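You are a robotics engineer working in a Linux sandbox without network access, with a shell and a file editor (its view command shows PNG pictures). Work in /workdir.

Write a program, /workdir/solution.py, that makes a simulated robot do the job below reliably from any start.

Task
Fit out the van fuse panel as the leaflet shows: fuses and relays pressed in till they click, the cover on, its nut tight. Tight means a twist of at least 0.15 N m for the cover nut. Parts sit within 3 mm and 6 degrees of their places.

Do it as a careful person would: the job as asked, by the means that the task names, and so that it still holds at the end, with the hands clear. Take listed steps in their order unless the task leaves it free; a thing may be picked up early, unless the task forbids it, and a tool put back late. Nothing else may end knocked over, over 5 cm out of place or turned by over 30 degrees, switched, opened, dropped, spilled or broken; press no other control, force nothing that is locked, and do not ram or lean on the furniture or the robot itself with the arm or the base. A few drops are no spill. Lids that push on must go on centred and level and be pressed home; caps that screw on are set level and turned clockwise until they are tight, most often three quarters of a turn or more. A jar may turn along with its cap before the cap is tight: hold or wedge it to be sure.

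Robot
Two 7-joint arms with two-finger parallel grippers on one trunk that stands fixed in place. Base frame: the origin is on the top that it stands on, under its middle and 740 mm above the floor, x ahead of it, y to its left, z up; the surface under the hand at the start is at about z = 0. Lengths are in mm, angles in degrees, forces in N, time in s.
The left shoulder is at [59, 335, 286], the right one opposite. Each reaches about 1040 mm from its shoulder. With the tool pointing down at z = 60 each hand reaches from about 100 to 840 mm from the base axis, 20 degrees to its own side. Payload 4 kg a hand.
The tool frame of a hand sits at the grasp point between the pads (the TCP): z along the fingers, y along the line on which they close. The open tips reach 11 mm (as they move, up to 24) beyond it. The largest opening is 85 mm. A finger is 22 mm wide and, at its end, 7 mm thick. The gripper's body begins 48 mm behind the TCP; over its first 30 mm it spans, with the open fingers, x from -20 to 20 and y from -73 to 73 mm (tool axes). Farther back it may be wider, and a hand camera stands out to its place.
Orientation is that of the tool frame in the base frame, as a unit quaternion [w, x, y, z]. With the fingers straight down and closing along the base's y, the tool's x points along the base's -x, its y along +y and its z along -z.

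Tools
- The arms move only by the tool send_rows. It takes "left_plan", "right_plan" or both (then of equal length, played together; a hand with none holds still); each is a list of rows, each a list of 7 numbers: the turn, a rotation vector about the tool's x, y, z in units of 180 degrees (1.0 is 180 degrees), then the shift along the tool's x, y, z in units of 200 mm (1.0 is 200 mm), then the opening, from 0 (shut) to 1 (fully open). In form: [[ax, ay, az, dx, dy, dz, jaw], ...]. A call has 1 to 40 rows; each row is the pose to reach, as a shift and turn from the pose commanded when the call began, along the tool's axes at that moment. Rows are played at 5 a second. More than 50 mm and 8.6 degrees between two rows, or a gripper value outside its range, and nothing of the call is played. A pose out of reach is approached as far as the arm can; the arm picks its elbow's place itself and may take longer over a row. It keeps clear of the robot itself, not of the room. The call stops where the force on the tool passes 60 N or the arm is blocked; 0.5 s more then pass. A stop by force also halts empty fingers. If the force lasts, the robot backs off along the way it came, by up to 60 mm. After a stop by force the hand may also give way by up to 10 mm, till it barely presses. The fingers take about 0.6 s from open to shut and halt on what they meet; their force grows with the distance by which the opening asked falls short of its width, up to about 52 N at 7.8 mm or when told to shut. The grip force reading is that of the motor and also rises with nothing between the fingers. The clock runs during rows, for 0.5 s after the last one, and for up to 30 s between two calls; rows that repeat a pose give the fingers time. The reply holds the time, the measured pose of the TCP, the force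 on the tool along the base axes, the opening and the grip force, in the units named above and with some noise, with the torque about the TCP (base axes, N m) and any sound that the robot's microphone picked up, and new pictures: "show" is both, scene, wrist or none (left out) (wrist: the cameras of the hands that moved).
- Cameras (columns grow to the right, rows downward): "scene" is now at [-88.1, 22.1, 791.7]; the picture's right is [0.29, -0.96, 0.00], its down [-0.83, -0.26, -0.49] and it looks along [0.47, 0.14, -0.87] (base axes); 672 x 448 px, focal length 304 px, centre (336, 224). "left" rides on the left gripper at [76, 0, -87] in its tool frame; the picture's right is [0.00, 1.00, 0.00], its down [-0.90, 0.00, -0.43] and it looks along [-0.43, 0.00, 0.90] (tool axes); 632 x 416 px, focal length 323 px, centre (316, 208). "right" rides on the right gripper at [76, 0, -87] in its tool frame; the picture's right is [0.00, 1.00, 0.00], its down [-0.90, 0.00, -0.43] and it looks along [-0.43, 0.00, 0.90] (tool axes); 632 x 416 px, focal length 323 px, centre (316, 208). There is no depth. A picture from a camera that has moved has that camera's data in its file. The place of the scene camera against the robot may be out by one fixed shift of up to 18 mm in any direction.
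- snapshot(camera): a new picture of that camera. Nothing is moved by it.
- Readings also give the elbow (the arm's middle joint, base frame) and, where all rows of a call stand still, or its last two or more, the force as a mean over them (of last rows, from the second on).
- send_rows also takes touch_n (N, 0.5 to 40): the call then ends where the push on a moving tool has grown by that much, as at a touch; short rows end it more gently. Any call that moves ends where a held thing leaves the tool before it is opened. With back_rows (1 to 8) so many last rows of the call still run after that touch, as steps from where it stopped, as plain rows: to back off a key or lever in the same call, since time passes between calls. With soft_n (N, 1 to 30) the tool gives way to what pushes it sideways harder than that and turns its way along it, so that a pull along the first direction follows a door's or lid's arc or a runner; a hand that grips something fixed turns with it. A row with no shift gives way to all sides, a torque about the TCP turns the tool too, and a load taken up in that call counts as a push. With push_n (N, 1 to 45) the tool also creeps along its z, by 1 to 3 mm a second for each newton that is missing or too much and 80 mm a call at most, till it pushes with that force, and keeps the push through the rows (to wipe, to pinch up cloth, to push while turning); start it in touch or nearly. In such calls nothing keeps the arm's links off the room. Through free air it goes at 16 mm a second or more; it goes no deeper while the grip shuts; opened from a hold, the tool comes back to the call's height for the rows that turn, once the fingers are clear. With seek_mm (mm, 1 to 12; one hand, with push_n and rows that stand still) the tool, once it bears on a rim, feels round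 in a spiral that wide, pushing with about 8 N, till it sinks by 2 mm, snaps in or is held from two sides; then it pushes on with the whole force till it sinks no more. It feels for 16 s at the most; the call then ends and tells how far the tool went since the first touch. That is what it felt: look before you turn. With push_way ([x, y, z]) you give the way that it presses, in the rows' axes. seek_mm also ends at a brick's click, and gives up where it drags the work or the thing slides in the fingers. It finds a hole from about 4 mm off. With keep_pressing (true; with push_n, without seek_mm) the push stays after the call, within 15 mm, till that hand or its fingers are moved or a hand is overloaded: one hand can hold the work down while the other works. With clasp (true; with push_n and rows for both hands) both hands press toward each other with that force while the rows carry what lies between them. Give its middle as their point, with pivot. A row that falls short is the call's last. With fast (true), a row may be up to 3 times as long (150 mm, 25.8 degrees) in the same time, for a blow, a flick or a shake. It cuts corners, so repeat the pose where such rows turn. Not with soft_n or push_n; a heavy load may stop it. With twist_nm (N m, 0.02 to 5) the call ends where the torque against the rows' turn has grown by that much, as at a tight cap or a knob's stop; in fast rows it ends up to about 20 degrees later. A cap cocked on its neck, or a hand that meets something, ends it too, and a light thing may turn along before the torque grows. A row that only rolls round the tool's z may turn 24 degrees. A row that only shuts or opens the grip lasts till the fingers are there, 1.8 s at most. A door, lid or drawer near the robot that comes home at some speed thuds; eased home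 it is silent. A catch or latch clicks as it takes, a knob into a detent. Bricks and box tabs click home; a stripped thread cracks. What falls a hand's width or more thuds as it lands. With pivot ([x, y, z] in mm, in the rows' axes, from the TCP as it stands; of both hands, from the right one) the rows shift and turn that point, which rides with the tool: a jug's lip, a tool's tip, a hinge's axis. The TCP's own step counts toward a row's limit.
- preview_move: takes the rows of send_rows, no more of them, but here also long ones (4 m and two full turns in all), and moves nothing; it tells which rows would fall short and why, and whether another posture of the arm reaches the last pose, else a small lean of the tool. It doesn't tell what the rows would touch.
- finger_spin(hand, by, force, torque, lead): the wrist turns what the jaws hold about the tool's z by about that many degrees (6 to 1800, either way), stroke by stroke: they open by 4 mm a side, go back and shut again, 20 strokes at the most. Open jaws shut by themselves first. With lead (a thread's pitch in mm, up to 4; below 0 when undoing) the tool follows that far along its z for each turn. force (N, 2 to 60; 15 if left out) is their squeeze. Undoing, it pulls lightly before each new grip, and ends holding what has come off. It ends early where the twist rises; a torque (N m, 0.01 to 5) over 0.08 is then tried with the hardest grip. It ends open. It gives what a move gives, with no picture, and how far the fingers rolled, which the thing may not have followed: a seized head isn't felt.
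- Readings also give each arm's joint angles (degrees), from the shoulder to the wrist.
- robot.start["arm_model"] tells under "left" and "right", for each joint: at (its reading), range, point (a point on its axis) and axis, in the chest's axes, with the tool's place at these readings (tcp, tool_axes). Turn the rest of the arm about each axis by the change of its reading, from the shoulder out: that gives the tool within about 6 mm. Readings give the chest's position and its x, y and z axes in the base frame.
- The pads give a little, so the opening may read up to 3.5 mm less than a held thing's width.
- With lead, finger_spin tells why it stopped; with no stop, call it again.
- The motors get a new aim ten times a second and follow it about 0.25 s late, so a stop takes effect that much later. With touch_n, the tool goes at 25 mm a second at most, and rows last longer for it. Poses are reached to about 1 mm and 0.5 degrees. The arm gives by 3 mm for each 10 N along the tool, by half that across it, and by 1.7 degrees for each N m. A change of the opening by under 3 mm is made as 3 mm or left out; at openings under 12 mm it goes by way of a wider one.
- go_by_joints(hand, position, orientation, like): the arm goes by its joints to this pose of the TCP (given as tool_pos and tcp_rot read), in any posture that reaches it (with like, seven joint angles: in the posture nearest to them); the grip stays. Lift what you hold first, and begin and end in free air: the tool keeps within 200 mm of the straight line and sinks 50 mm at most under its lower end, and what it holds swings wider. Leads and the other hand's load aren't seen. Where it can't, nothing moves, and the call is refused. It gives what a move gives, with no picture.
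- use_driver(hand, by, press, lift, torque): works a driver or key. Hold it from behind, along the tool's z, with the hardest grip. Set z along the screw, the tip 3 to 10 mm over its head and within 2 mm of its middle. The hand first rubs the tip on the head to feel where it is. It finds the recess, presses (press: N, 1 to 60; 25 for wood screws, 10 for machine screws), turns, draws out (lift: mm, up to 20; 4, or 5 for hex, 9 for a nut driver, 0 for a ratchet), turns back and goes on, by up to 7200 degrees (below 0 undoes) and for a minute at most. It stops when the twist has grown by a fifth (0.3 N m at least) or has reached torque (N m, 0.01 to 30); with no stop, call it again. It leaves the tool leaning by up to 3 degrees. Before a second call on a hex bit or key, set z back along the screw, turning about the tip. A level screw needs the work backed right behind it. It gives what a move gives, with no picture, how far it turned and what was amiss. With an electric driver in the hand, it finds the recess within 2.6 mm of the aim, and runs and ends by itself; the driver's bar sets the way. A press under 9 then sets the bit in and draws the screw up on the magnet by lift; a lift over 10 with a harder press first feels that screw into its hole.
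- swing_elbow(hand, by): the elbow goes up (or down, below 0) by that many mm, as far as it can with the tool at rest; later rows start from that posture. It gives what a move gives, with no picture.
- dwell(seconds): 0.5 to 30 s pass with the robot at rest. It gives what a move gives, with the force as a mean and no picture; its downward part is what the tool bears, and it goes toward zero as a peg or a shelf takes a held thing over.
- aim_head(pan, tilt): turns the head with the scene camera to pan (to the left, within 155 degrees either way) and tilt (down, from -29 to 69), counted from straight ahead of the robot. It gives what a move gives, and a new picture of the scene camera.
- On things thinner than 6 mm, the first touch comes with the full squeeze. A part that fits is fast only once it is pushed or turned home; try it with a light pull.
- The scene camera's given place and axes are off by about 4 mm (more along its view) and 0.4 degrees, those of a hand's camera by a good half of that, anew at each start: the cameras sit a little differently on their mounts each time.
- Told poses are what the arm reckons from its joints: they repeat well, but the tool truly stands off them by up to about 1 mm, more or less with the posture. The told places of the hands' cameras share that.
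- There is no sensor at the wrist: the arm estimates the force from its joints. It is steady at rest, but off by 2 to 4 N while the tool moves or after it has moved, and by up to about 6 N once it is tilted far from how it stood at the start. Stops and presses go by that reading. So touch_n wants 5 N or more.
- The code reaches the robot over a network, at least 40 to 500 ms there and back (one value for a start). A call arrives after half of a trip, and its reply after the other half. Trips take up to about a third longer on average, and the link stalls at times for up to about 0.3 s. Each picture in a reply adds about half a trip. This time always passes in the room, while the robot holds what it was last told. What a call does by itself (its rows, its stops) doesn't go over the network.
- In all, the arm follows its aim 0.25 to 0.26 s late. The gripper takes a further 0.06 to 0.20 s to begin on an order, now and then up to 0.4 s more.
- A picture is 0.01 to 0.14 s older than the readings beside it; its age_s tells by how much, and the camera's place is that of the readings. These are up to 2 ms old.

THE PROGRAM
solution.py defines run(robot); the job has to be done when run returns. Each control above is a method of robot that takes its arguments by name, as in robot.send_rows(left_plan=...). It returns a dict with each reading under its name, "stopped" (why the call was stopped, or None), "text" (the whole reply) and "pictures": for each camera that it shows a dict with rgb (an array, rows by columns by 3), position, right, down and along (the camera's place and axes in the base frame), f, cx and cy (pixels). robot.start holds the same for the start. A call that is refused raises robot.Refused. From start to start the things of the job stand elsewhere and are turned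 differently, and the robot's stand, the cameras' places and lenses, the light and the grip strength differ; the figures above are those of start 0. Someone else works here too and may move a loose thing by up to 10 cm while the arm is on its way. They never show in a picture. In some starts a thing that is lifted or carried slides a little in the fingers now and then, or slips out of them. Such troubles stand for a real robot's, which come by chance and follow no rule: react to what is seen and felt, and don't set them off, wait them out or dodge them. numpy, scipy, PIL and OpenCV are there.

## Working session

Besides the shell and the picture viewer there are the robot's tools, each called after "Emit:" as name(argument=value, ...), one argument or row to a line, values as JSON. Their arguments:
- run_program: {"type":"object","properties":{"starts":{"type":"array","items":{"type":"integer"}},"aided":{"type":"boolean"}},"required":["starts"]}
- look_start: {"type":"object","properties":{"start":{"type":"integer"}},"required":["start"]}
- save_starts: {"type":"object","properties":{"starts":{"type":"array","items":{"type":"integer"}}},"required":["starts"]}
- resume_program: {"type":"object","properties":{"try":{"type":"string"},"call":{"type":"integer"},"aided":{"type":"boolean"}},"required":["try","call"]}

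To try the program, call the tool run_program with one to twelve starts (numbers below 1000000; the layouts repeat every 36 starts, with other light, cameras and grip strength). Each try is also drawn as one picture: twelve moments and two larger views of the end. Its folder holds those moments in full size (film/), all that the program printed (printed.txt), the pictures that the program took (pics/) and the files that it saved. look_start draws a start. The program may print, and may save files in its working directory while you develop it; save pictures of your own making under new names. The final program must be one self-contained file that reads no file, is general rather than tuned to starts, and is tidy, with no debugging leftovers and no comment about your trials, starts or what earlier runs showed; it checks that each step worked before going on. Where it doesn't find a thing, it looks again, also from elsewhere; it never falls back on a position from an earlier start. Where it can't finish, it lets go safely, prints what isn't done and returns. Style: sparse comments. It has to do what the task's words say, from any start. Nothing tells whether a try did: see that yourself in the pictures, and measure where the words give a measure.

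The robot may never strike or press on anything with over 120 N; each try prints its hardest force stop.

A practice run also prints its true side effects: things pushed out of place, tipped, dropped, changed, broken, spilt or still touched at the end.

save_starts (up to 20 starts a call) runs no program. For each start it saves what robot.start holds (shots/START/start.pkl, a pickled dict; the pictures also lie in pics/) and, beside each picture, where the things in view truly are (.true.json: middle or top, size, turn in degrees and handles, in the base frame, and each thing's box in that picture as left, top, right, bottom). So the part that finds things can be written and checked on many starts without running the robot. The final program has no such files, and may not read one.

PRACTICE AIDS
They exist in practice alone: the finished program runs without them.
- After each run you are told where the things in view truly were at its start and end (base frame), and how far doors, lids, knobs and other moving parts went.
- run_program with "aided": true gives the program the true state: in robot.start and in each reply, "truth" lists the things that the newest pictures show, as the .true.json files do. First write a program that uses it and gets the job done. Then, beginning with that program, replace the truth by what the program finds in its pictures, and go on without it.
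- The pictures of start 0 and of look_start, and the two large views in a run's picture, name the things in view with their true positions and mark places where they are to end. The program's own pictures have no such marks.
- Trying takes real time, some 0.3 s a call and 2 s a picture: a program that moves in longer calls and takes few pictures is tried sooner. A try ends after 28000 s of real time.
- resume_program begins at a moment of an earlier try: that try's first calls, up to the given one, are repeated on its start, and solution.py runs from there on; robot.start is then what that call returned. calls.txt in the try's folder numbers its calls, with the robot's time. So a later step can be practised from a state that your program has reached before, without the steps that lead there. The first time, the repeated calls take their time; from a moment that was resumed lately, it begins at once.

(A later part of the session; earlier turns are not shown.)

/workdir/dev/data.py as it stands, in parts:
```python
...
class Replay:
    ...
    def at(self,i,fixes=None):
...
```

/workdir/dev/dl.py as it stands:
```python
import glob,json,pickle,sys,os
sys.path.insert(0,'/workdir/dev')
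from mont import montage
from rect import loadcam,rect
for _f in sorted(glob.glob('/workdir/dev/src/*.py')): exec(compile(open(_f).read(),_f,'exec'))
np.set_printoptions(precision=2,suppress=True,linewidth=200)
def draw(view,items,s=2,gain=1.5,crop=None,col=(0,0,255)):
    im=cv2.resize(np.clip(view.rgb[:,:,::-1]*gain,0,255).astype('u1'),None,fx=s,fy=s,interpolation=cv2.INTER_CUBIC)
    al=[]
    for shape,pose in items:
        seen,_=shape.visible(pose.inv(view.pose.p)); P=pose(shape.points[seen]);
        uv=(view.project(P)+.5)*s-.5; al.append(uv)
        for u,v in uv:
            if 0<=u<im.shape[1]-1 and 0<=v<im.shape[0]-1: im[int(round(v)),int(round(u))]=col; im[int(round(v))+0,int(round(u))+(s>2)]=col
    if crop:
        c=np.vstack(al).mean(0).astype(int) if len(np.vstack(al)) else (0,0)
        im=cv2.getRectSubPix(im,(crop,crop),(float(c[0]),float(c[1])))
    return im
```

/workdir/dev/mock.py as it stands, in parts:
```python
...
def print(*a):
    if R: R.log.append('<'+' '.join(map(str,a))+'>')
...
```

Emit:
run_program(
  starts=[1,22],
  aided=true,
)

```text
start 1: the program ran to its end; ended at 1317 s after 557 calls; force stops 35, the hardest at 97 N; side effects: fp relay1 is still touched; pressed on strays with the arm or base; picture: runs/021_start1/film.png
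truly, at the start (base frame, mm): fuse cover middle [329.0, -279.0, 18.0], turned -91.0 degrees; yellow fuse middle [327.0, -82.0, 5.0], turned -147.0 degrees; green fuse middle [316.0, 183.0, 5.0], turned 134.0 degrees; orange fuse middle [294.0, 277.0, 5.0], turned 33.0 degrees; red fuse middle [348.0, -1.0, 5.0], turned 127.0 degrees; blue fuse middle [237.0, 192.0, 5.0], turned 70.0 degrees; plug-in relay middle [265.0, -191.0, 18.0], turned 1.0 degrees; plug-in relay middle [250.0, -368.0, 14.0], turned 32.0 degrees; cover nut middle [75.0, 254.0, 7.0], turned -40.0 degrees; leaflet middle [536.0, -124.0, 133.0], turned -99.0 degrees; brown fuse middle [160.0, 200.0, 20.0], turned -90.0 degrees; fuse holder middle [160.0, 200.0, 8.0], turned -90.0 degrees; relay holder middle [160.0, -410.0, 8.0], turned -90.0 degrees
truly, at the end (base frame, mm): fuse cover middle [329.0, -279.0, 18.0], turned -91.0 degrees; yellow fuse middle [195.0, -78.0, 34.0], turned 90.0 degrees; green fuse middle [195.0, -102.0, 34.0], turned 90.0 degrees; yellow fuse middle [195.0, -126.0, 34.0], turned 90.0 degrees; orange fuse middle [195.0, -174.0, 34.0], turned 90.0 degrees; red fuse middle [195.0, -198.0, 34.0], turned 90.0 degrees; blue fuse middle [195.0, -222.0, 34.0], turned 90.0 degrees; plug-in relay middle [195.0, -38.0, 38.0], turned 90.0 degrees; plug-in relay middle [299.0, 454.0, 224.0], turned 90.0 degrees; cover nut middle [75.0, 254.0, 7.0], turned -40.0 degrees; leaflet middle [544.0, -139.0, 133.0], turned -101.0 degrees; brown fuse middle [160.0, 200.0, 20.0], turned -90.0 degrees; fuse holder middle [160.0, 200.0, 8.0], turned -90.0 degrees
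w the measured one; trying again
the relay couldn't be fitted
[546 1309s] park left
[547 1312s]    . go_by_joints left {} p [299.6 450.1 260. ] F [-0.8  0.3  0.3] w 28.1 | hardest press of base, trunk or arm so far: 802 N | stops so far: 49, the hardest at 97 N
[547 1312s] park right
[548 1314s]    . go_by_joints right {} p [ 613.6 -437.3  221.3] F [ 1.5  2.3 -1. ] w 42.8 | hardest press of base, trunk or arm so far: 802 N | stops so far: 50, the hardest at 97 N | stopped (right hand): the force on the tool passed its limit at 73 N (the readings are from after the stop); the commanded pose is now the measured one
the right arm didn't get through: stopped (right hand): the force on the tool passed its limit at 73 N (the readings are from after the stop); the commanded pose is now the measured one
[548 1314s] park right
[549 1315s]    . go_by_joints right {} p [ 613.7 -437.2  221.8] F [-0.9  0.3  0.6] w 42.4 | hardest press of base, trunk or arm so far: 802 N | stops so far: 51, the hardest at 97 N | stopped (right hand): the force on the tool passed its limit at 76 N (the readings are from after the stop); the commanded pose is now the measured one
the right arm didn't get through: stopped (right hand): the force on the tool passed its limit at 76 N (the readings are from after the stop); the commanded pose is now the measured one
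[549 1315s] park right
[550 1316s]    . go_by_joints right {} p [ 613.2 -438.5  222. ] F [-1.2  2.6  0.7] w 42.8 | hardest press of base, trunk or arm so far: 802 N | stops so far: 52, the hardest at 97 N | stopped (right hand): the force on the tool passed its limit at 76 N (the readings are from after the stop); the commanded pose is now the measured one
the right arm didn't get through: stopped (right hand): the force on the tool passed its limit at 76 N (the readings are from after the stop); the commanded pose is now the measured one
[550 1316s] park right
[551 1318s]    . go_by_joints right {} p [ 613.1 -439.2  220.3] F [ 1.7  0.6 -0.5] w 42.8 | hardest press of base, trunk or arm so far: 802 N | stops so far: 53, the hardest at 97 N | stopped (right hand): the force on the tool passed its limit at 69 N (the readings are from after the stop); the commanded pose is now the measured one
the right arm didn't get through: stopped (right hand): the force on the tool passed its limit at 69 N (the readings are from after the stop); the commanded pose is now the measured one
Not done: relay at 112 mm, cover, nut, tightening the nut

start 22: the program ran to its end; ended at 1416 s after 568 calls; force stops 0; side effects: none; picture: runs/021_start22/film.png
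truly, at the start (base frame, mm): fuse cover middle [357.0, -332.0, 18.0], turned -88.0 degrees; yellow fuse middle [131.0, -59.0, 17.0], turned 105.0 degrees; green fuse middle [332.0, 56.0, 5.0], turned -30.0 degrees; yellow fuse middle [310.0, 117.0, 5.0], turned -42.0 degrees; orange fuse middle [362.0, -137.0, 5.0], turned -12.0 degrees; red fuse middle [291.0, 279.0, 5.0], turned -56.0 degrees; blue fuse middle [225.0, -35.0, 5.0], turned -135.0 degrees; plug-in relay middle [-23.0, -448.0, 14.0], turned -179.0 degrees; plug-in relay middle [61.0, -577.0, 14.0], turned 66.0 degrees; cover nut middle [238.0, 60.0, 7.0], turned 159.0 degrees; leaflet middle [572.0, -319.0, 133.0], turned -88.0 degrees
truly, at the end (base frame, mm): fuse cover middle [195.0, -250.0, 44.0], turned 90.0 degrees; yellow fuse middle [195.0, -178.0, 34.0], turned 90.0 degrees; green fuse middle [195.0, -202.0, 34.0], turned -90.0 degrees; yellow fuse middle [195.0, -226.0, 34.0], turned -90.0 degrees; orange fuse middle [195.0, -274.0, 34.0], turned 90.0 degrees; red fuse middle [195.0, -298.0, 34.0], turned 90.0 degrees; blue fuse middle [195.0, -322.0, 34.0], turned 90.0 degrees; plug-in relay middle [195.0, -138.0, 37.0], turned 90.0 degrees; plug-in relay middle [195.0, -362.0, 38.0], turned -90.0 degrees; cover nut middle [196.0, -250.0, 69.0], turned 96.0 degrees; relay holder middle [160.0, -510.0, 8.0], turned -90.0 degrees; brown fuse middle [160.0, 100.0, 20.0], turned -90.0 degrees; fuse holder middle [160.0, 100.0, 8.0], turned -90.0 degrees
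51 1362s]    . go_by_joints left {} p [ 195.3 -251.   165.4] F [-1.4 -1.8  1. ] w 39.5 | hardest press of base, trunk or arm so far: 31 N | stops so far: 7
[552 1362s] panel_in [0.   0.91 0.  ] -0.03
[553 1364s]    . send_rows left {} p [ 195.9 -250.1  120.8] F [-1.4 -1.   0.4] w 39.5 | hardest press of base, trunk or arm so far: 31 N | stops so far: 7
[554 1366s]    . send_rows left {'touch_n': 10} p [ 196.  -250.2   95.4] F [-1.5 -1.6  0.2] w 39.5 | hardest press of base, trunk or arm so far: 31 N | stops so far: 7
[555 1367s]    . send_rows left {} p [ 196.  -250.3   95.7] F [-1.7 -1.5  0.2] w 39.5 | hardest press of base, trunk or arm so far: 31 N | stops so far: 7
[556 1376s]    . finger_spin left {} p [ 194.8 -250.2   97.2] F [-2.4 -2.7  0.1] w 24.4 | hardest press of base, trunk or arm so far: 31 N | stops so far: 7 | fingers rolled: 150.0 | strokes: 2
[557 1382s]    . send_rows left {} p [ 195.4 -250.1   94.9] F [-1.3 -2.9  0.4] w 38.4 | hardest press of base, trunk or arm so far: 31 N | stops so far: 7
[558 1390s]    . finger_spin left {} p [ 194.4 -249.6   97. ] F [-0.9 -2.6  0.8] w 24.4 | hardest press of base, trunk or arm so far: 31 N | stops so far: 7 | fingers rolled: 150.0 | strokes: 2
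[559 1396s]    . send_rows left {} p [ 195.4 -249.4   94.9] F [-0.6 -3.1  0. ] w 38.4 | hardest press of base, trunk or arm so far: 31 N | stops so far: 7
[560 1405s]    . finger_spin left {} p [ 194.1 -250.7   97.1] F [-0.7 -3.3 -0.5] w 22.7 | hardest press of base, trunk or arm so far: 31 N | stops so far: 7 | fingers rolled: 150.0 | strokes: 2
[561 1407s]    . send_rows left {} p [ 194.1 -250.7   97. ] F [-0.6 -3.2 -0.5] w 39.5 | hardest press of base, trunk or arm so far: 31 N | stops so far: 7
[562 1408s]    . send_rows left {} p [ 194.1 -250.5  122.1] F [-0.2 -2.9 -1.4] w 39.5 | hardest press of base, trunk or arm so far: 31 N | stops so far: 7
[563 1410s]    . send_rows left {} p [ 194.  -250.9  182.6] F [-2.2 -2.6  1. ] w 39.5 | hardest press of base, trunk or arm so far: 31 N | stops so far: 7
the nut isn't tight on the cover; trying again
the nut couldn't be tightened
[563 1410s] park left
[564 1415s]    . go_by_joints left {} p [450.2 300.1 260.1] F [-0.4 -2.9  1.9] w 39.5 | hardest press of base, trunk or arm so far: 31 N | stops so far: 7
[564 1415s] park right
[565 1416s]    . go_by_joints right {} p [ 100.1 -649.8  260.1] F [ 1.3  3.5 -0.9] w 33.9 | hardest press of base, trunk or arm so far: 31 N | stops so far: 7
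Not done: tightening the nut
```

```bash
cd /workdir; cat > dev/p.py <<'E'
import sys,re,glob
f=glob.glob(f'/workdir/runs/{sys.argv[1]}*/printed.txt')[0]
last=None; out=[]
for l in open(f):
    l=l.rstrip(); m=re.search(r'\| hardest press of base, trunk or arm so far: (\d+) N',l)
    new=m and m.group(1)!=last
    if m: last=m.group(1)
    l=re.sub(r'\| hardest press of base, trunk or arm so far: \d+ N ?','',l); l=re.sub(r'\| stops so far: \d+(, the hardest at \d+ N)? ?','',l)
    l=l.replace(' (the readings are from after the stop); the commanded pose is now the measured one','')
    if new: l+=f' <<<PRESS {last}'
    if '   . ' in l and not new and '|' not in l and 'push_n' not in l: continue
    if len(sys.argv)>2 and re.search(sys.argv[2],l): continue
    print(l[:210])
E
python3 dev/p.py 021_start1 'park|panel_in|width|look_at' | head -150
```

```text
[20 58s] survey cpu 15.899485306999999 panel [ 194.05 -150.49   -1.05] -90.19697891465044
[20 58s]    fix [-8.24  0.6   1.34] [-0.1  -0.06  0.22]
[20 58s]    fix [ 1.75 -0.5  -0.38] [-0.38 -0.24 -0.03]
[20 58s]    fix [2.11 1.08 5.14] [0.41 0.07 0.11]
[20 58s]        panel [ 194.05 -150.49   -1.05] up [-0. -0.  1.] sharp 0.41 fit 0.79 no truth
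[20 58s]        leaflet [ 537.97 -129.69    0.  ] up [0. 0. 1.] sharp 0.57 fit 0.83 d [ 1.97 -5.69  0.  ] yaw 1.2
[20 58s]        fuse holder [159.93 199.09   0.  ] up [0. 0. 1.] sharp 0.41 fit 0.59 d [-0.07 -0.91  0.  ] yaw -0.2
[20 58s]        relay holder [ 159.48 -405.36    0.  ] up [0. 0. 1.] sharp 0.73 fit 0.62 d [-0.52  4.64  0.  ] yaw -0.2
[20 58s]        cover [ 224.07 -470.85    0.  ] up [0. 0. 1.] sharp 0.57 fit 0.88 d [-104.93 -191.85    0.  ] yaw -76.1
[20 58s]        relay [ 272.14 -194.35   14.  ] up [1. 0. 0.] sharp 0.71 fit 0.55 d [12.64 -3.26  0.  ] yaw -172.9
[20 58s]        yellow fuse [332.5  -80.26   4.45] up [1. 0. 0.] sharp 0.77 fit 0.92 d [ 0.18 -1.72  0.  ] yaw -1.1
[20 58s]        relay [ 245.21 -369.19   14.  ] up [1. 0. 0.] sharp 0.84 fit 0.88 d [-0.13  1.72  0.  ] yaw -1.2
[20 58s]        yellow fuse [90.93  0.05  4.45] up [1. 0. 0.] sharp 0.87 fit 0.98 d [-241.39   78.59    0.  ] yaw -54.3
[20 58s]        green fuse [321.03 178.28   4.45] up [1. 0. 0.] sharp 0.58 fit 0.60 d [ 0.62 -0.15  0.  ] yaw 0.0
[20 58s]        red fuse [351.7   -5.88   4.45] up [1. 0. 0.] sharp 0.57 fit 0.60 d [-0.12  0.19  0.  ] yaw -0.1
[20 58s]        orange fuse [291.23 274.31   4.45] up [1. 0. 0.] sharp 0.56 fit 0.60 d [2.56 0.77 0.  ] yaw -1.9
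[20 58s]        blue fuse [235.4  185.88   4.45] up [1. 0. 0.] sharp 0.45 fit 0.60 d [ 0.57 -0.15  0.  ] yaw -0.7
[20 58s]        nut [ 75.76 253.22   7.  ] up [0. 0. 1.] sharp 0.41 fit 0.60 d [ 0.76 -0.78  0.  ] yaw -59.1
[20 58s] === FIT yellow fuse -72
[22 73s] grasp yellow fuse right cost 25 tilt 0 open 48 sharp 1.65 fit 0.96 up [1. 0. 0.] [332.5  -79.2    4.45] d [ 0.17 -0.66  0.  ] yaw 0.0
[26 82s] hand_over right
[28 84s] gauge right score 0.69 w 33.6 | vs truth d [ -0.28  -0.85 145.26] yaw -0.3
[34 101s] insert left
[40 112s] gauge left score 0.63 w 28.8 | vs truth d [-1.5  -1.17  0.22] yaw 0.0
[42 117s]    . send_rows left {'touch_n': 7} p [193.3 -78.5  70. ] F [ 0.1 -2.7 -1.1] w 28.8 | stopped in row 12 (left hand): touch
[43 120s]    . send_rows left {'push_n': 33} p [193.7 -79.6  65.7] F [-2.9  6.2 32.8] w 28.8 | heard: snap
[47 126s]    done
[47 126s] === FIT green fuse -48
[53 140s] grasp green fuse right cost 29 tilt 0 open 48 sharp 1.65 fit 0.87 up [1. 0. 0.] [320.66 177.48   4.45] d [ 0.25 -0.95  0.  ] yaw -0.5
[57 149s] hand_over right
[59 152s] gauge right score 0.75 w 33.6 | vs truth d [ -0.95  -0.94 145.61] yaw 0.1
[65 165s] insert left
[69 175s] gauge left score 0.70 w 28.8 | vs truth d [-1.24 -1.71  0.42] yaw 0.6
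[71 179s]    . send_rows left {'touch_n': 7} p [ 193.5 -102.3   75.2] F [-1.2 -0.1  1.6] w 28.8 | stopped in row 9 (left hand): touch
[72 181s]    . send_rows left {'push_n': 15} p [ 193.9 -102.2   72. ] F [-0.7  1.8 14.3] w 28.8 |
[73 184s]    . send_rows left {'push_n': 33} p [ 193.7 -103.5   66. ] F [-1.5  7.  32.6] w 28.8 | heard: snap
[77 190s]    done
[77 190s] === FIT yellow fuse -24
[80 201s] grasp yellow fuse right cost 78 tilt 15 open 43 sharp 1.20 fit 0.83 up [1. 0. 0.] [91.43 -0.46  4.45] d [ 0.54 -0.08  0.  ] yaw 0.6
[84 210s] hand_over right
[88 215s] gauge right score 0.65 w 29.2 | vs truth d [ 3.1   1.41 -0.65] yaw -0.3
[94 227s] insert left
[100 239s] gauge left score 0.63 w 8.8 | vs truth d [-1.05 -0.65  0.87] yaw -0.2
[102 244s]    . send_rows left {'touch_n': 7} p [ 194.5 -126.6   73. ] F [-1.1  0.5  2. ] w 8.8 | stopped in row 10 (left hand): touch
[103 246s]    . send_rows left {'push_n': 33} p [ 194.5 -126.7   67.1] F [-3.9 10.2 33. ] w 8.8 | heard: snap
[107 253s]    done
[107 253s] === FIT orange fuse 24
[111 263s]    . go_by_joints right {} p [ 624.  -194.6  313.9] F [-2.8 -1.7 -0.2] w 42.8 | stopped (right hand): the force on the tool passed its limit at 76 N
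the right arm didn't get through: stopped (right hand): the force on the tool passed its limit at 76 N; trying again
[112 265s]    . go_by_joints right {} p [ 630.6 -169.5  313.9] F [-0.5 -3.3 -1. ] w 42.8 | stopped (right hand): the force on the tool passed its limit at 78 N
the right arm didn't get through: stopped (right hand): the force on the tool passed its limit at 78 N; trying again
[113 268s]    . go_by_joints right {} p [ 612.9 -150.6  305.4] F [-1.7  0.2  1.4] w 42.8 | stopped (right hand): the force on the tool passed its limit at 73 N
the right arm didn't get through: stopped (right hand): the force on the tool passed its limit at 73 N; trying again
[114 270s]    . go_by_joints right {} p [ 615.6 -135.2  296.7] F [-2.4 -2.3  0.9] w 42.8 | stopped (right hand): the force on the tool passed its limit at 60 N
the right arm didn't get through: stopped (right hand): the force on the tool passed its limit at 60 N; trying again
[115 272s]    . go_by_joints right {} p [ 636.4 -123.1  295. ] F [-2.1 -0.8  1. ] w 42.8 | stopped (right hand): the force on the tool passed its limit at 65 N
the right arm didn't get through: stopped (right hand): the force on the tool passed its limit at 65 N; trying again
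[116 275s]    . go_by_joints right {} p [611.4 -55.3 297.8] F [-4.4  0.2  0.9] w 42.8 | stopped (right hand): the force on the tool passed its limit at 60 N
the right arm didn't get through: stopped (right hand): the force on the tool passed its limit at 60 N; trying again
[117 277s]    . go_by_joints right {} p [617.2 -13.1 331. ] F [-5.2 -0.7  1.9] w 42.8 | stopped (right hand): the force on the tool passed its limit at 60 N
the right arm didn't get through: stopped (right hand): the force on the tool passed its limit at 60 N; trying again
[118 279s]    . go_by_joints right {} p [629.1  19.9 357. ] F [-5.7 -1.6 -2.7] w 42.8 | stopped (right hand): the force on the tool passed its limit at 72 N
the right arm didn't get through: stopped (right hand): the force on the tool passed its limit at 72 N; trying again
[119 282s]    . go_by_joints right {} p [640.4  62.8 372.3] F [-8.6 -0.3  2.4] w 43.6 | stopped (right hand): the force on the tool passed its limit at 60 N
the right arm didn't get through: stopped (right hand): the force on the tool passed its limit at 60 N; trying again
[123 290s] grasp orange fuse right cost 38 tilt 0 open 43 sharp 1.64 fit 0.89 up [1. 0. 0.] [288.9  273.6    4.45] d [0.23 0.06 0.  ] yaw 0.1
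[127 299s] hand_over right
[129 304s] gauge right score 0.70 w 28.8 | vs truth d [  0.19  -0.67 145.4 ] yaw 0.1
[135 316s] insert left
[141 326s] gauge left score 0.68 w 8.8 | vs truth d [-2.15 -0.35  0.67] yaw 0.1
[143 330s]    . send_rows left {'touch_n': 7} p [ 194.2 -174.3   80. ] F [-1.6  0.6 -0.2] w 8.8 | stopped in row 7 (left hand): touch
[144 332s]    . send_rows left {'push_n': 15} p [ 193.7 -174.8   72.5] F [-1.2  4.4 15. ] w 8.8 
[145 334s]    . send_rows left {'push_n': 33} p [ 193.5 -174.8   67.3] F [-2.3  9.3 33. ] w 8.8 | heard: snap 
[149 341s]    done
[149 341s] === FIT red fuse 48
[153 352s] grasp red fuse right cost 30 tilt 0 open 48 sharp 1.65 fit 0.92 up [1. 0. 0.] [351.17  -6.16   4.45] d [-0.66 -0.09  0.  ] yaw -0.3
[157 361s] hand_over right
[159 365s] gauge right score 0.69 w 33.6 | vs truth d [ -0.88  -1.21 145.68] yaw -0.2
[165 378s] insert left
[170 385s] gauge left score 0.65 w 28.8 | vs truth d [-1.   -0.87  0.32] yaw -0.3
[172 389s]    . send_rows left {'touch_n': 7} p [ 195.  -199.5   74.7] F [-1.4  1.   0.6] w 28.8 | stopped in row 9 (left hand): touch
[173 392s]    . send_rows left {'push_n': 15} p [ 194.7 -199.6   71.5] F [-1.8  5.5 15. ] w 28.8 
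[174 394s]    . send_rows left {'push_n': 33} p [ 194.6 -200.2   65.9] F [-1.9 10.1 33.5] w 28.8 | heard: snap 
[178 400s]    done
[178 400s] === FIT blue fuse 72
[182 412s] grasp blue fuse right cost 31 tilt 0 open 48 sharp 1.64 fit 0.96 up [1. 0. 0.] [234.94 185.81   4.45] d [ 0.12 -0.22  0.  ] yaw 0.0
[186 421s] hand_over right
[188 427s] gauge right score 0.73 w 33.6 | vs truth d [ -0.8   -0.57 146.01] yaw -0.0
[194 440s] insert left
[197 445s] gauge left score 0.67 w 28.8 | vs truth d [-0.41 -0.86  0.02] yaw -0.2
[199 450s]    . send_rows left {'touch_n': 7} p [ 194.9 -222.9   74.5] F [-0.1  0.5  0.3] w 28.8 | stopped in row 10 (left hand): touch
[200 452s]    . send_rows left {'push_n': 15} p [ 195.1 -223.3   71.1] F [-0.4  5.4 14.3] w 28.8 
[201 454s]    . send_rows left {'push_n': 33} p [ 194.7 -224.1   65.7] F [-2.2  9.5 32.3] w 28.8 | heard: snap 
[205 461s]    done
[205 461s] === FIT relay -112
[207 467s] grasp relay left cost 27 tilt 0 open 42 sharp 1.08 fit 0.68 up [1. 0. 0.] [ 272.7  -190.25   14.  ] d [13.2   0.85  0.  ] yaw -179.7
[211 476s] hand_over left
[220 497s] gauge left score 0.46 SLID [ 2.69  0.   -2.79] [-0.   15.22 -0.  ] w 28.1 | vs truth d [ -0.94  -0.59 136.81] yaw 0.1
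the relay lies awry in the hand; trying again
[220 497s] hand_over left
[226 517s] gauge left score 0.66 SLID [ 0.64 -0.   -0.52] [ 0.    0.26 -0.  ] w 28.1 | vs truth d [-1.61 -2.5  -0.84] yaw 0.1
[232 535s] insert right
[234 539s] gauge right score 0.69 w 28.1 | vs truth d [0.25 0.05 0.64] yaw -0.1
[236 544s]    . send_rows right {'touch_n': 7} p [195.3 -37.9  76.9] F [-0.7 -0.1  0.8] w 28.1 | stopped in row 8 (right hand): touch
[237 546s]    . send_rows right {'push_n': 15} p [195.8 -37.7  74.8] F [-2.4 -3.2 13.6] w 28.1 
[238 553s]    . send_rows right {'push_n': 15, 'seek_mm': 4.0} p [194.4 -37.   73.9] F [-0.9 -0.4 -0.6] w 28.1 | the right tool went since the first touch: [-1.2, 0.6, -0.7] | stopped in row 5 (right hand): it 
[239 555s]    . send_rows right {'push_n': 33} p [195.  -37.   69.5] F [-2.5 -5.6 31.7] w 28.1 | heard: snap 
[243 562s]    done
[243 562s] === FIT relay 112
[245 567s] grasp relay right cost 62 tilt 30 open 42 sharp 1.61 fit 0.90 up [1. 0. 0.] [ 245.54 -371.18   14.  ] d [ 0.21 -0.27  0.  ] yaw -0.1
[249 576s] hand_over right
[251 580s] gauge right score 0.82 w 28.1 | vs truth d [  0.43  -0.13 136.  ] yaw -6.1
[257 594s] insert left
[262 605s] gauge left score 0.65 w 28.1 | vs truth d [-0.05  0.2   0.94] yaw -0.2
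[264 609s]    . send_rows left {'touch_n': 7} p [ 194.2 -262.4   77.6] F [-1.7 -0.1  0.2] w 28.1 | stopped in row 8 (left hand): touch
[265 612s]    . send_rows left {'push_n': 15} p [ 194.3 -262.4   74.9] F [-2.2  4.8 14. ] w 28.1 
[266 620s]    . send_rows left {'push_n': 15, 'seek_mm': 4.0} p [ 192.6 -260.4   74. ] F [-1.6  1.   0.2] w 28.1 | the left tool went since the first touch: [-1.7, 2.0, -0.8] | stopped in row 5 (left hand): it 
[267 623s]    . send_rows left {'push_n': 33} p [ 192.5 -260.7   73.3] F [-3.6 13.7 33.3] w 28.1 
[270 627s] PRESS
[272 631s]    . send_rows left {'touch_n': 8} p [ 195.6 -262.3   83.3] F [-1.9  0.7  0.7] w 0.0 | stopped in row 9 (left hand): touch
[273 634s]    . send_rows left {'push_n': 45} p [ 195.9 -265.6   82.4] F [-2.5 13.4 44.5] w 0.0 
[276 639s]    . send_rows left {'touch_n': 8} p [ 194.9 -260.8   83. ] F [-0.8  1.5  2.5] w 0.0 | stopped in row 9 (left hand): touch
[277 642s]    . send_rows left {'push_n': 45} p [ 194.9 -261.1   82.5] F [-2.6 18.7 44.6] w 0.0 
[280 648s]    . send_rows left {'touch_n': 8} p [ 195.  -261.5   82.7] F [-0.3  1.9  1.6] w 0.0 | stopped in row 10 (left hand): touch
[281 650s]    . send_rows left {'push_n': 45} p [ 195.  -261.6   82.2] F [-2.2 19.4 44.9] w 0.0 
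the relay doesn't click; trying again
[287 662s] STUDY relay [ 194.13 -262.92   41.37]
[297 686s] STUDY relay [ 190.59 -237.72   25.  ]
[305 705s] STUDY relay [ 192.88 -299.55   25.  ]
[311 722s]        relay [ 193.75 -263.25   45.79] up [ 0.05 -0.07  1.  ] sharp 2.05 fit 0.64 studied True d [-1.25 -0.25  0.29] yaw 0.1
[313 727s] grasp relay left cost 6 tilt 4 open 42 sharp 2.05 fit 0.64 up [ 0.  -0.1  1. ] [ 193.75 -263.25   45.79] d [-1.25 -0.25  0.29] yaw 0.1
[317 737s] insert left
[319 738s] gauge left score 0.73 w 28.3 | vs truth d [-1.43 -0.16  0.81] yaw -0.0
[321 742s]    . send_rows left {'touch_n': 7} p [ 194.8 -261.2   72.5] F [-0.1  0.5 -0.2] w 28.1 | stopped in row 9 (left hand): touch
[322 744s]    . send_rows left {'push_n': 15} p [ 194.9 -261.5   69.8] F [-0.2  6.8 14.8] w 28.1 
[323 761s]    . send_rows left {'push_n': 15, 'seek_mm': 4.0} p [ 192.3 -256.9   68.1] F [ 3.9 -8.6  5.8] w 28.1 | the left tool went since the first touch: [-2.5, 4.4, -1.5] 
[324 764s]    . send_rows left {'push_n': 33} p [ 192.3 -257.1   67.5] F [ 0.9  0.8 32.8] w 28.1 
[327 768s] PRESS
[329 772s]    . send_rows left {'touch_n': 8} p [ 193.  -266.4   90.6] F [-0.6  0.3  0.2] w 28.1 | stopped in row 6 (left hand): touch
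[330 774s]    . send_rows left {'push_n': 45} p [ 196.  -276.1   87.3] F [-0.5  1.6 41.4] w 28.1 
[333 780s]    . send_rows left {'touch_n': 8} p [ 193.2 -264.3   85.9] F [-1.9  0.   0.7] w 28.1 | stopped in row 8 (left hand): touch
[334 782s]    . send_rows left {'push_n': 45} p [ 193.4 -267.8   81.1] F [-5.4 15.1 45.3] w 28.1 
[337 787s]    . send_rows left {'touch_n': 8} p [ 193.2 -267.3   81.2] F [-1.7  1.   0.9] w 28.1 | stopped in row 4 (left hand): touch
[338 789s]    . send_rows left {'push_n': 45} p [ 193.6 -268.6   80.5] F [-6.  17.3 44.2] w 28.1 
the relay doesn't click; trying again
[345 806s] STUDY relay [ 194.08 -262.34   41.37]
[353 828s] STUDY relay [ 243.2  -298.67   25.  ]
[359 843s] STUDY relay [ 131.86 -303.66   25.  ]
[367 863s] STUDY relay [ 245.58 -189.16   20.  ]
[373 879s] STUDY relay [ 316.88 -292.57   25.  ]
```

View /workdir/runs/021_start1/film.png

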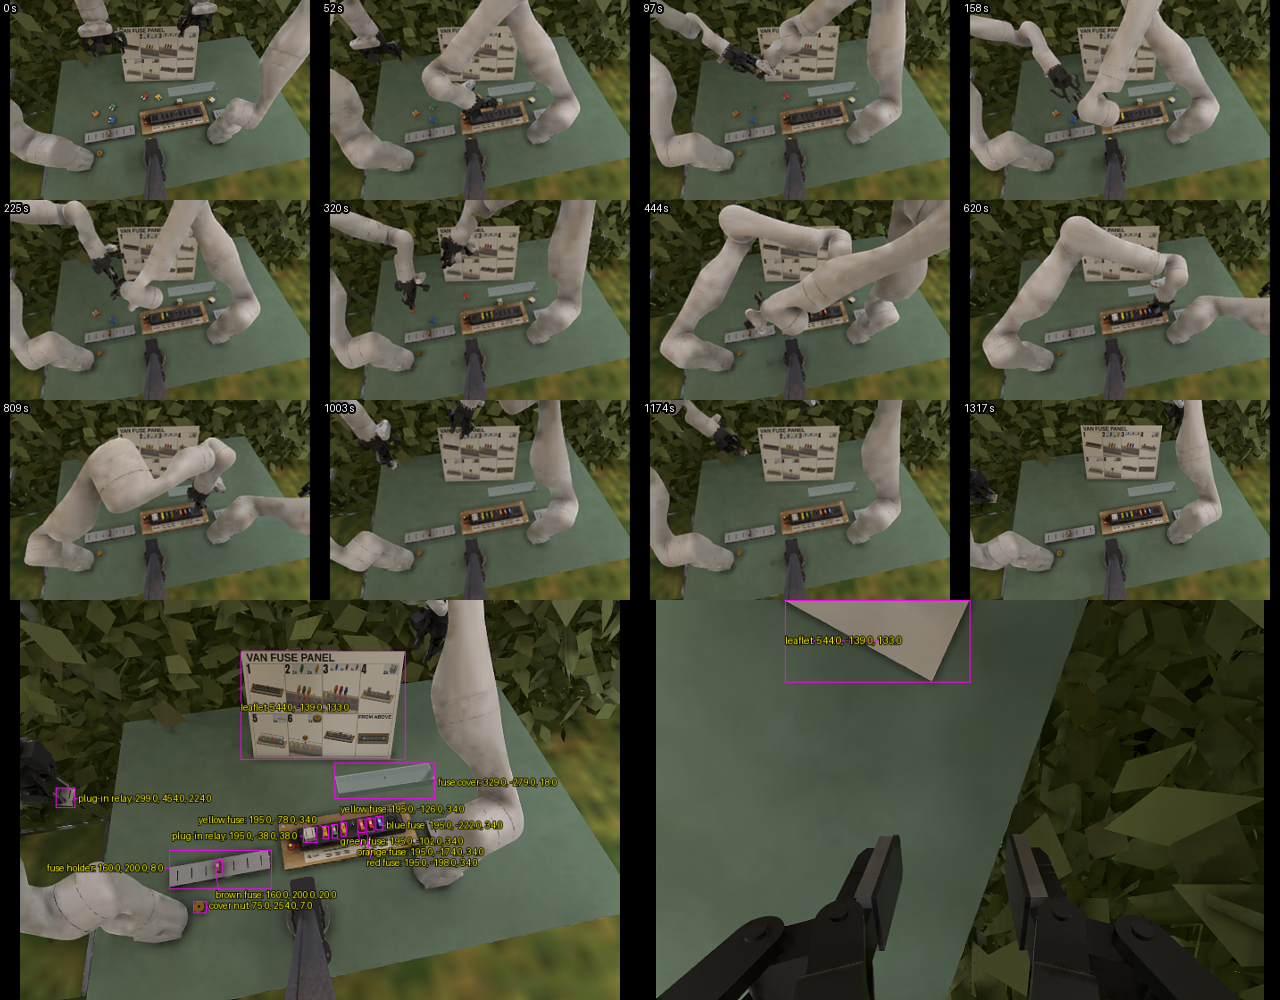

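```bash
cd /workdir; python3 dev/p.py 021_start1 'park|panel_in|width|look_at' | sed -n 151,200p | cut -c1-170; cd dev; cat > c20.py <<'E'
from data import *
R=Replay(sys.argv[1]); v=R.at(12); D=R.D
print(D.table.round().tolist(), cv2.minAreaRect(D.table))
E
python3 c20.py 021_start1; python3 c20.py 021_start22; python3 c20.py 019; ls ../runs/021_start1; head -c 600 ../runs/021_start1/calls.txt
```

```text
[379 896s] STUDY relay [ 120.51 -121.73   20.  ]
[387 913s] STUDY relay [150.13   9.94  20.  ]
[393 938s] STUDY relay [188.09  16.27  20.  ]
[399 956s] STUDY relay [219.6   16.34  20.  ]
[405 973s] STUDY relay [98.45  3.72 20.  ]
[408 978s] REFUSED go_by_joints was refused: it found no way there; nothing moved {'position': array([ 175.7, -151.2,  129. ]), 'like': array([  17.2,   60. ,  -79.7,  11
[409 982s] REFUSED go_by_joints was refused: it found no way there; nothing moved {'position': array([ 175.7, -151.2,  129. ]), 'like': array([  17.2,   60. ,  -79.7,  11
[423 1013s]    . go_by_joints right {} p [622.9   3.5 330. ] F [-1.2 -0.8  1. ] w 41.5 | stopped (right hand): the force on the tool passed its limit at 97 N
[424 1016s]    . go_by_joints right {} p [638.  -75.2 297.7] F [ 0.2  2.2 -3. ] w 41.5 | stopped (right hand): the force on the tool passed its limit at 73 N
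[427 1021s]    . go_by_joints right {} p [ 637.9 -100.8  289.6] F [ 1.5  0.3 -3.1] w 41.5 | the right forearm leant on something, up to 94 N | stopped (right hand): the f
[427 1021s] REFUSED go_by_joints was refused: it found no way there; nothing moved {'position': array([641.6, -92.6, 290.3]), 'like': array([ 39. ,  44.6,  19.1,  47.3,  
[427 1021s] REFUSED go_by_joints was refused: it found no way there; nothing moved {'position': array([639.5, -96.8, 289.2]), 'like': array([ 41. ,  44.3,  24.5,  48.9,  
[429 1025s] STUDY relay [450.34  44.23  14.  ]
[438 1044s]        relay [458.46  88.79  14.  ] up [1. 0. 0.] sharp 0.40 fit 0.22 studied False d [  6.46  43.79 -70.5 ] yaw 0.0
the right arm didn't get through: None; trying again
[442 1052s] STUDY relay [458.46  88.79  14.  ]
[459 1082s]    . go_by_joints left {} p [626.8 117.5 326.8] F [-3.1  1.9  2.7] w 28.1 | stopped (left hand): the force on the tool passed its limit at 66 N
[464 1094s] STUDY relay [153.48 406.55  20.  ]
[466 1096s] REFUSED go_by_joints was refused: it found no way there; nothing moved {'position': array([195.8, 406.6, 110.4]), 'like': array([ -53.2,   51.8,  -61.4,  124.
[469 1107s] STUDY relay [153.81 435.66  20.  ]
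[471 1113s]    . go_by_joints right {} p [ 668.7 -188.1  233.3] F [-1.6 -0.5  0.1] w 41.5 | the right wrist leant on something, up to 29 N | stopped (right hand): the arm
[476 1124s] REFUSED go_by_joints was refused: it found no way there; nothing moved {'position': array([497.4, 446.6,  59.2]), 'like': array([-37.4,  36.4, -11.9, 119.7, -
[483 1139s]    . go_by_joints right {} p [ 673.3 -188.5  235.4] F [-0.6  0.4 -0.7] w 41.5 | the right wrist leant on something, up to 62 N | stopped (right hand): the arm
the right arm didn't get through: stopped (right hand): the arm was blocked (hand on something outside); the commanded pose is now the measured one; trying again
[484 1142s]    . go_by_joints right {} p [ 672.1 -194.9  236.6] F [-1.3  1.2 -0.5] w 41.5 | the right wrist leant on something, up to 20 N | stopped (right hand): the arm
the right arm didn't get through: stopped (right hand): the arm was blocked; the commanded pose is now the measured one; trying again
[485 1144s]    . go_by_joints right {} p [ 672.5 -191.8  241.9] F [-0.9  0.   0.1] w 41.5 | the right wrist leant on something, up to 89 N | stopped (right hand): the arm
the right arm didn't get through: stopped (right hand): the arm was blocked (hand on something outside); the commanded pose is now the measured one; trying again
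[486 1147s]    . go_by_joints right {} p [ 679.1 -175.5  240.4] F [-0.8 -0.9  1.1] w 41.5 | the right wrist leant on something, up to 24 N | stopped (right hand): the arm
the right arm didn't get through: stopped (right hand): the arm was blocked (hand on something outside); the commanded pose is now the measured one; trying again
[487 1150s]    . go_by_joints right {} p [ 688.5 -150.7  243. ] F [-3.4 -1.   2.6] w 42.8 | the right wrist leant on something, up to 39 N | stopped (right hand): the arm
the right arm didn't get through: stopped (right hand): the arm was blocked; the commanded pose is now the measured one; trying again
[488 1153s]    . go_by_joints right {} p [ 686.9 -153.   243.7] F [-3.4 -1.5  1.5] w 42.4 | the right wrist leant on something, up to 43 N | stopped (right hand): the arm
the right arm didn't get through: stopped (right hand): the arm was blocked; the commanded pose is now the measured one; trying again
[489 1155s]    . go_by_joints right {} p [ 691.8 -157.2  246.1] F [-5.3 -0.9  0. ] w 42.4 | the right wrist leant on something, up to 25 N | stopped (right hand): the arm
the right arm didn't get through: stopped (right hand): the arm was blocked (hand on something outside); the commanded pose is now the measured one; trying again
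[490 1158s]    . go_by_joints right {} p [ 694.6 -159.4  248.3] F [-4.8 -0.1 -0.7] w 42.4 | the right wrist leant on something, up to 48 N | stopped (right hand): the arm
the right arm didn't get through: stopped (right hand): the arm was blocked (hand on something outside); the commanded pose is now the measured one; trying again
[491 1160s]    . go_by_joints right {} p [ 697.  -163.8  250.9] F [-1.7 -1.7  0.2] w 42.0 | the right wrist leant on something, up to 54 N | stopped (right hand): the arm
the right arm didn't get through: stopped (right hand): the arm was blocked (hand on something outside); the commanded pose is now the measured one; trying again
[492 1165s]    . go_by_joints right {} p [ 760.8 -228.4  306.7] F [-10.6  11.2 -10.8] w 42.0 | the right wrist leant on something, up to 831 N | stopped (right hand): the
the right arm didn't get through: stopped (right hand): the arm was blocked (hand on something outside); the commanded pose is now the measured one; trying again
[493 1168s]    . go_by_joints right {} p [ 763.1 -228.2  309.9] F [-1.8  1.5 -2.6] w 41.5 | the right wrist leant on something, up to 221 N | stopped (right hand): the ar
the right arm didn't get through: stopped (right hand): the arm was blocked (hand on something outside); the commanded pose is now the measured one; trying again
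[494 1171s]    . go_by_joints right {} p [ 746.8 -203.2  298.2] F [  1.8 -31.8  -8.1] w 40.0 | the right wrist leant on something, up to 26 N 
the right arm didn't get through: None; trying again
[495 1174s]    . go_by_joints right {} p [ 744.  -191.6  300.2] F [-2.2  0.9 -0.6] w 41.5 | stopped (right hand): the force on the tool passed its limit at 66 N
the right arm didn't get through: stopped (right hand): the force on the tool passed its limit at 66 N; trying again
[496 1177s]    . go_by_joints right {} p [ 697.7 -176.7  322.6] F [-1.8  0.7  1.1] w 41.5 | stopped (right hand): the force on the tool passed its limit at 60 N
the right arm didn't get through: stopped (right hand): the force on the tool passed its limit at 60 N; trying again
[[720.0, 480.0], [-40.0, 480.0], [-60.0, 460.0], [-100.0, 260.0], [-100.0, -740.0], [-80.0, -760.0], [-20.0, -800.0], [720.0, -800.0]] ((310.0, -160.0), (1280.0, 820.0), 90.0)
[[700.0, -660.0], [680.0, 380.0], [60.0, 404.0], [8.0, 382.0], [-80.0, 180.0], [-140.0, -60.0], [-140.0, -900.0], [340.0, -900.0], [700.0, -880.0]] ((280.0, -248.0120849609375), (1303.975830078125, 839.9998779296875), 90.0)
[[700.0, 580.0], [-100.0, 580.0], [-120.0, 560.0], [-140.0, -120.0], [-140.0, -680.0], [420.0, -700.0], [700.0, -700.0]] ((280.0, -60.0), (1280.0, 840.0), 90.0)
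calls.txt
film
film.png
pics
printed.txt
records.pkl
solution.py
1 1.9 s send_rows
2 3.6 s send_rows
3 3.7 s snapshot
4 3.8 s snapshot
5 4.0 s snapshot
6 10.4 s go_by_joints
7 13.2 s go_by_joints
8 13.2 s snapshot
9 27.4 s go_by_joints
10 27.5 s snapshot
11 30.2 s go_by_joints
12 32.8 s go_by_joints
13 32.8 s snapshot
14 36.8 s go_by_joints
15 40.3 s go_by_joints
16 40.4 s snapshot
17 52.3 s go_by_joints
18 52.4 s snapshot
19 57.8 s go_by_joints
20 57.9 s snapshot
21 72.8 s go_by_joints
22 72.8 s snapshot
23 75.2 s send_rows
24 77.8 s send_rows
25 79.3 s send_rows
26 81.7 s send_rows
27 84.4 s go_by_joints
28 84.5 s snapshot
29 91.6 s go_by_joints
30 93.6 s
```

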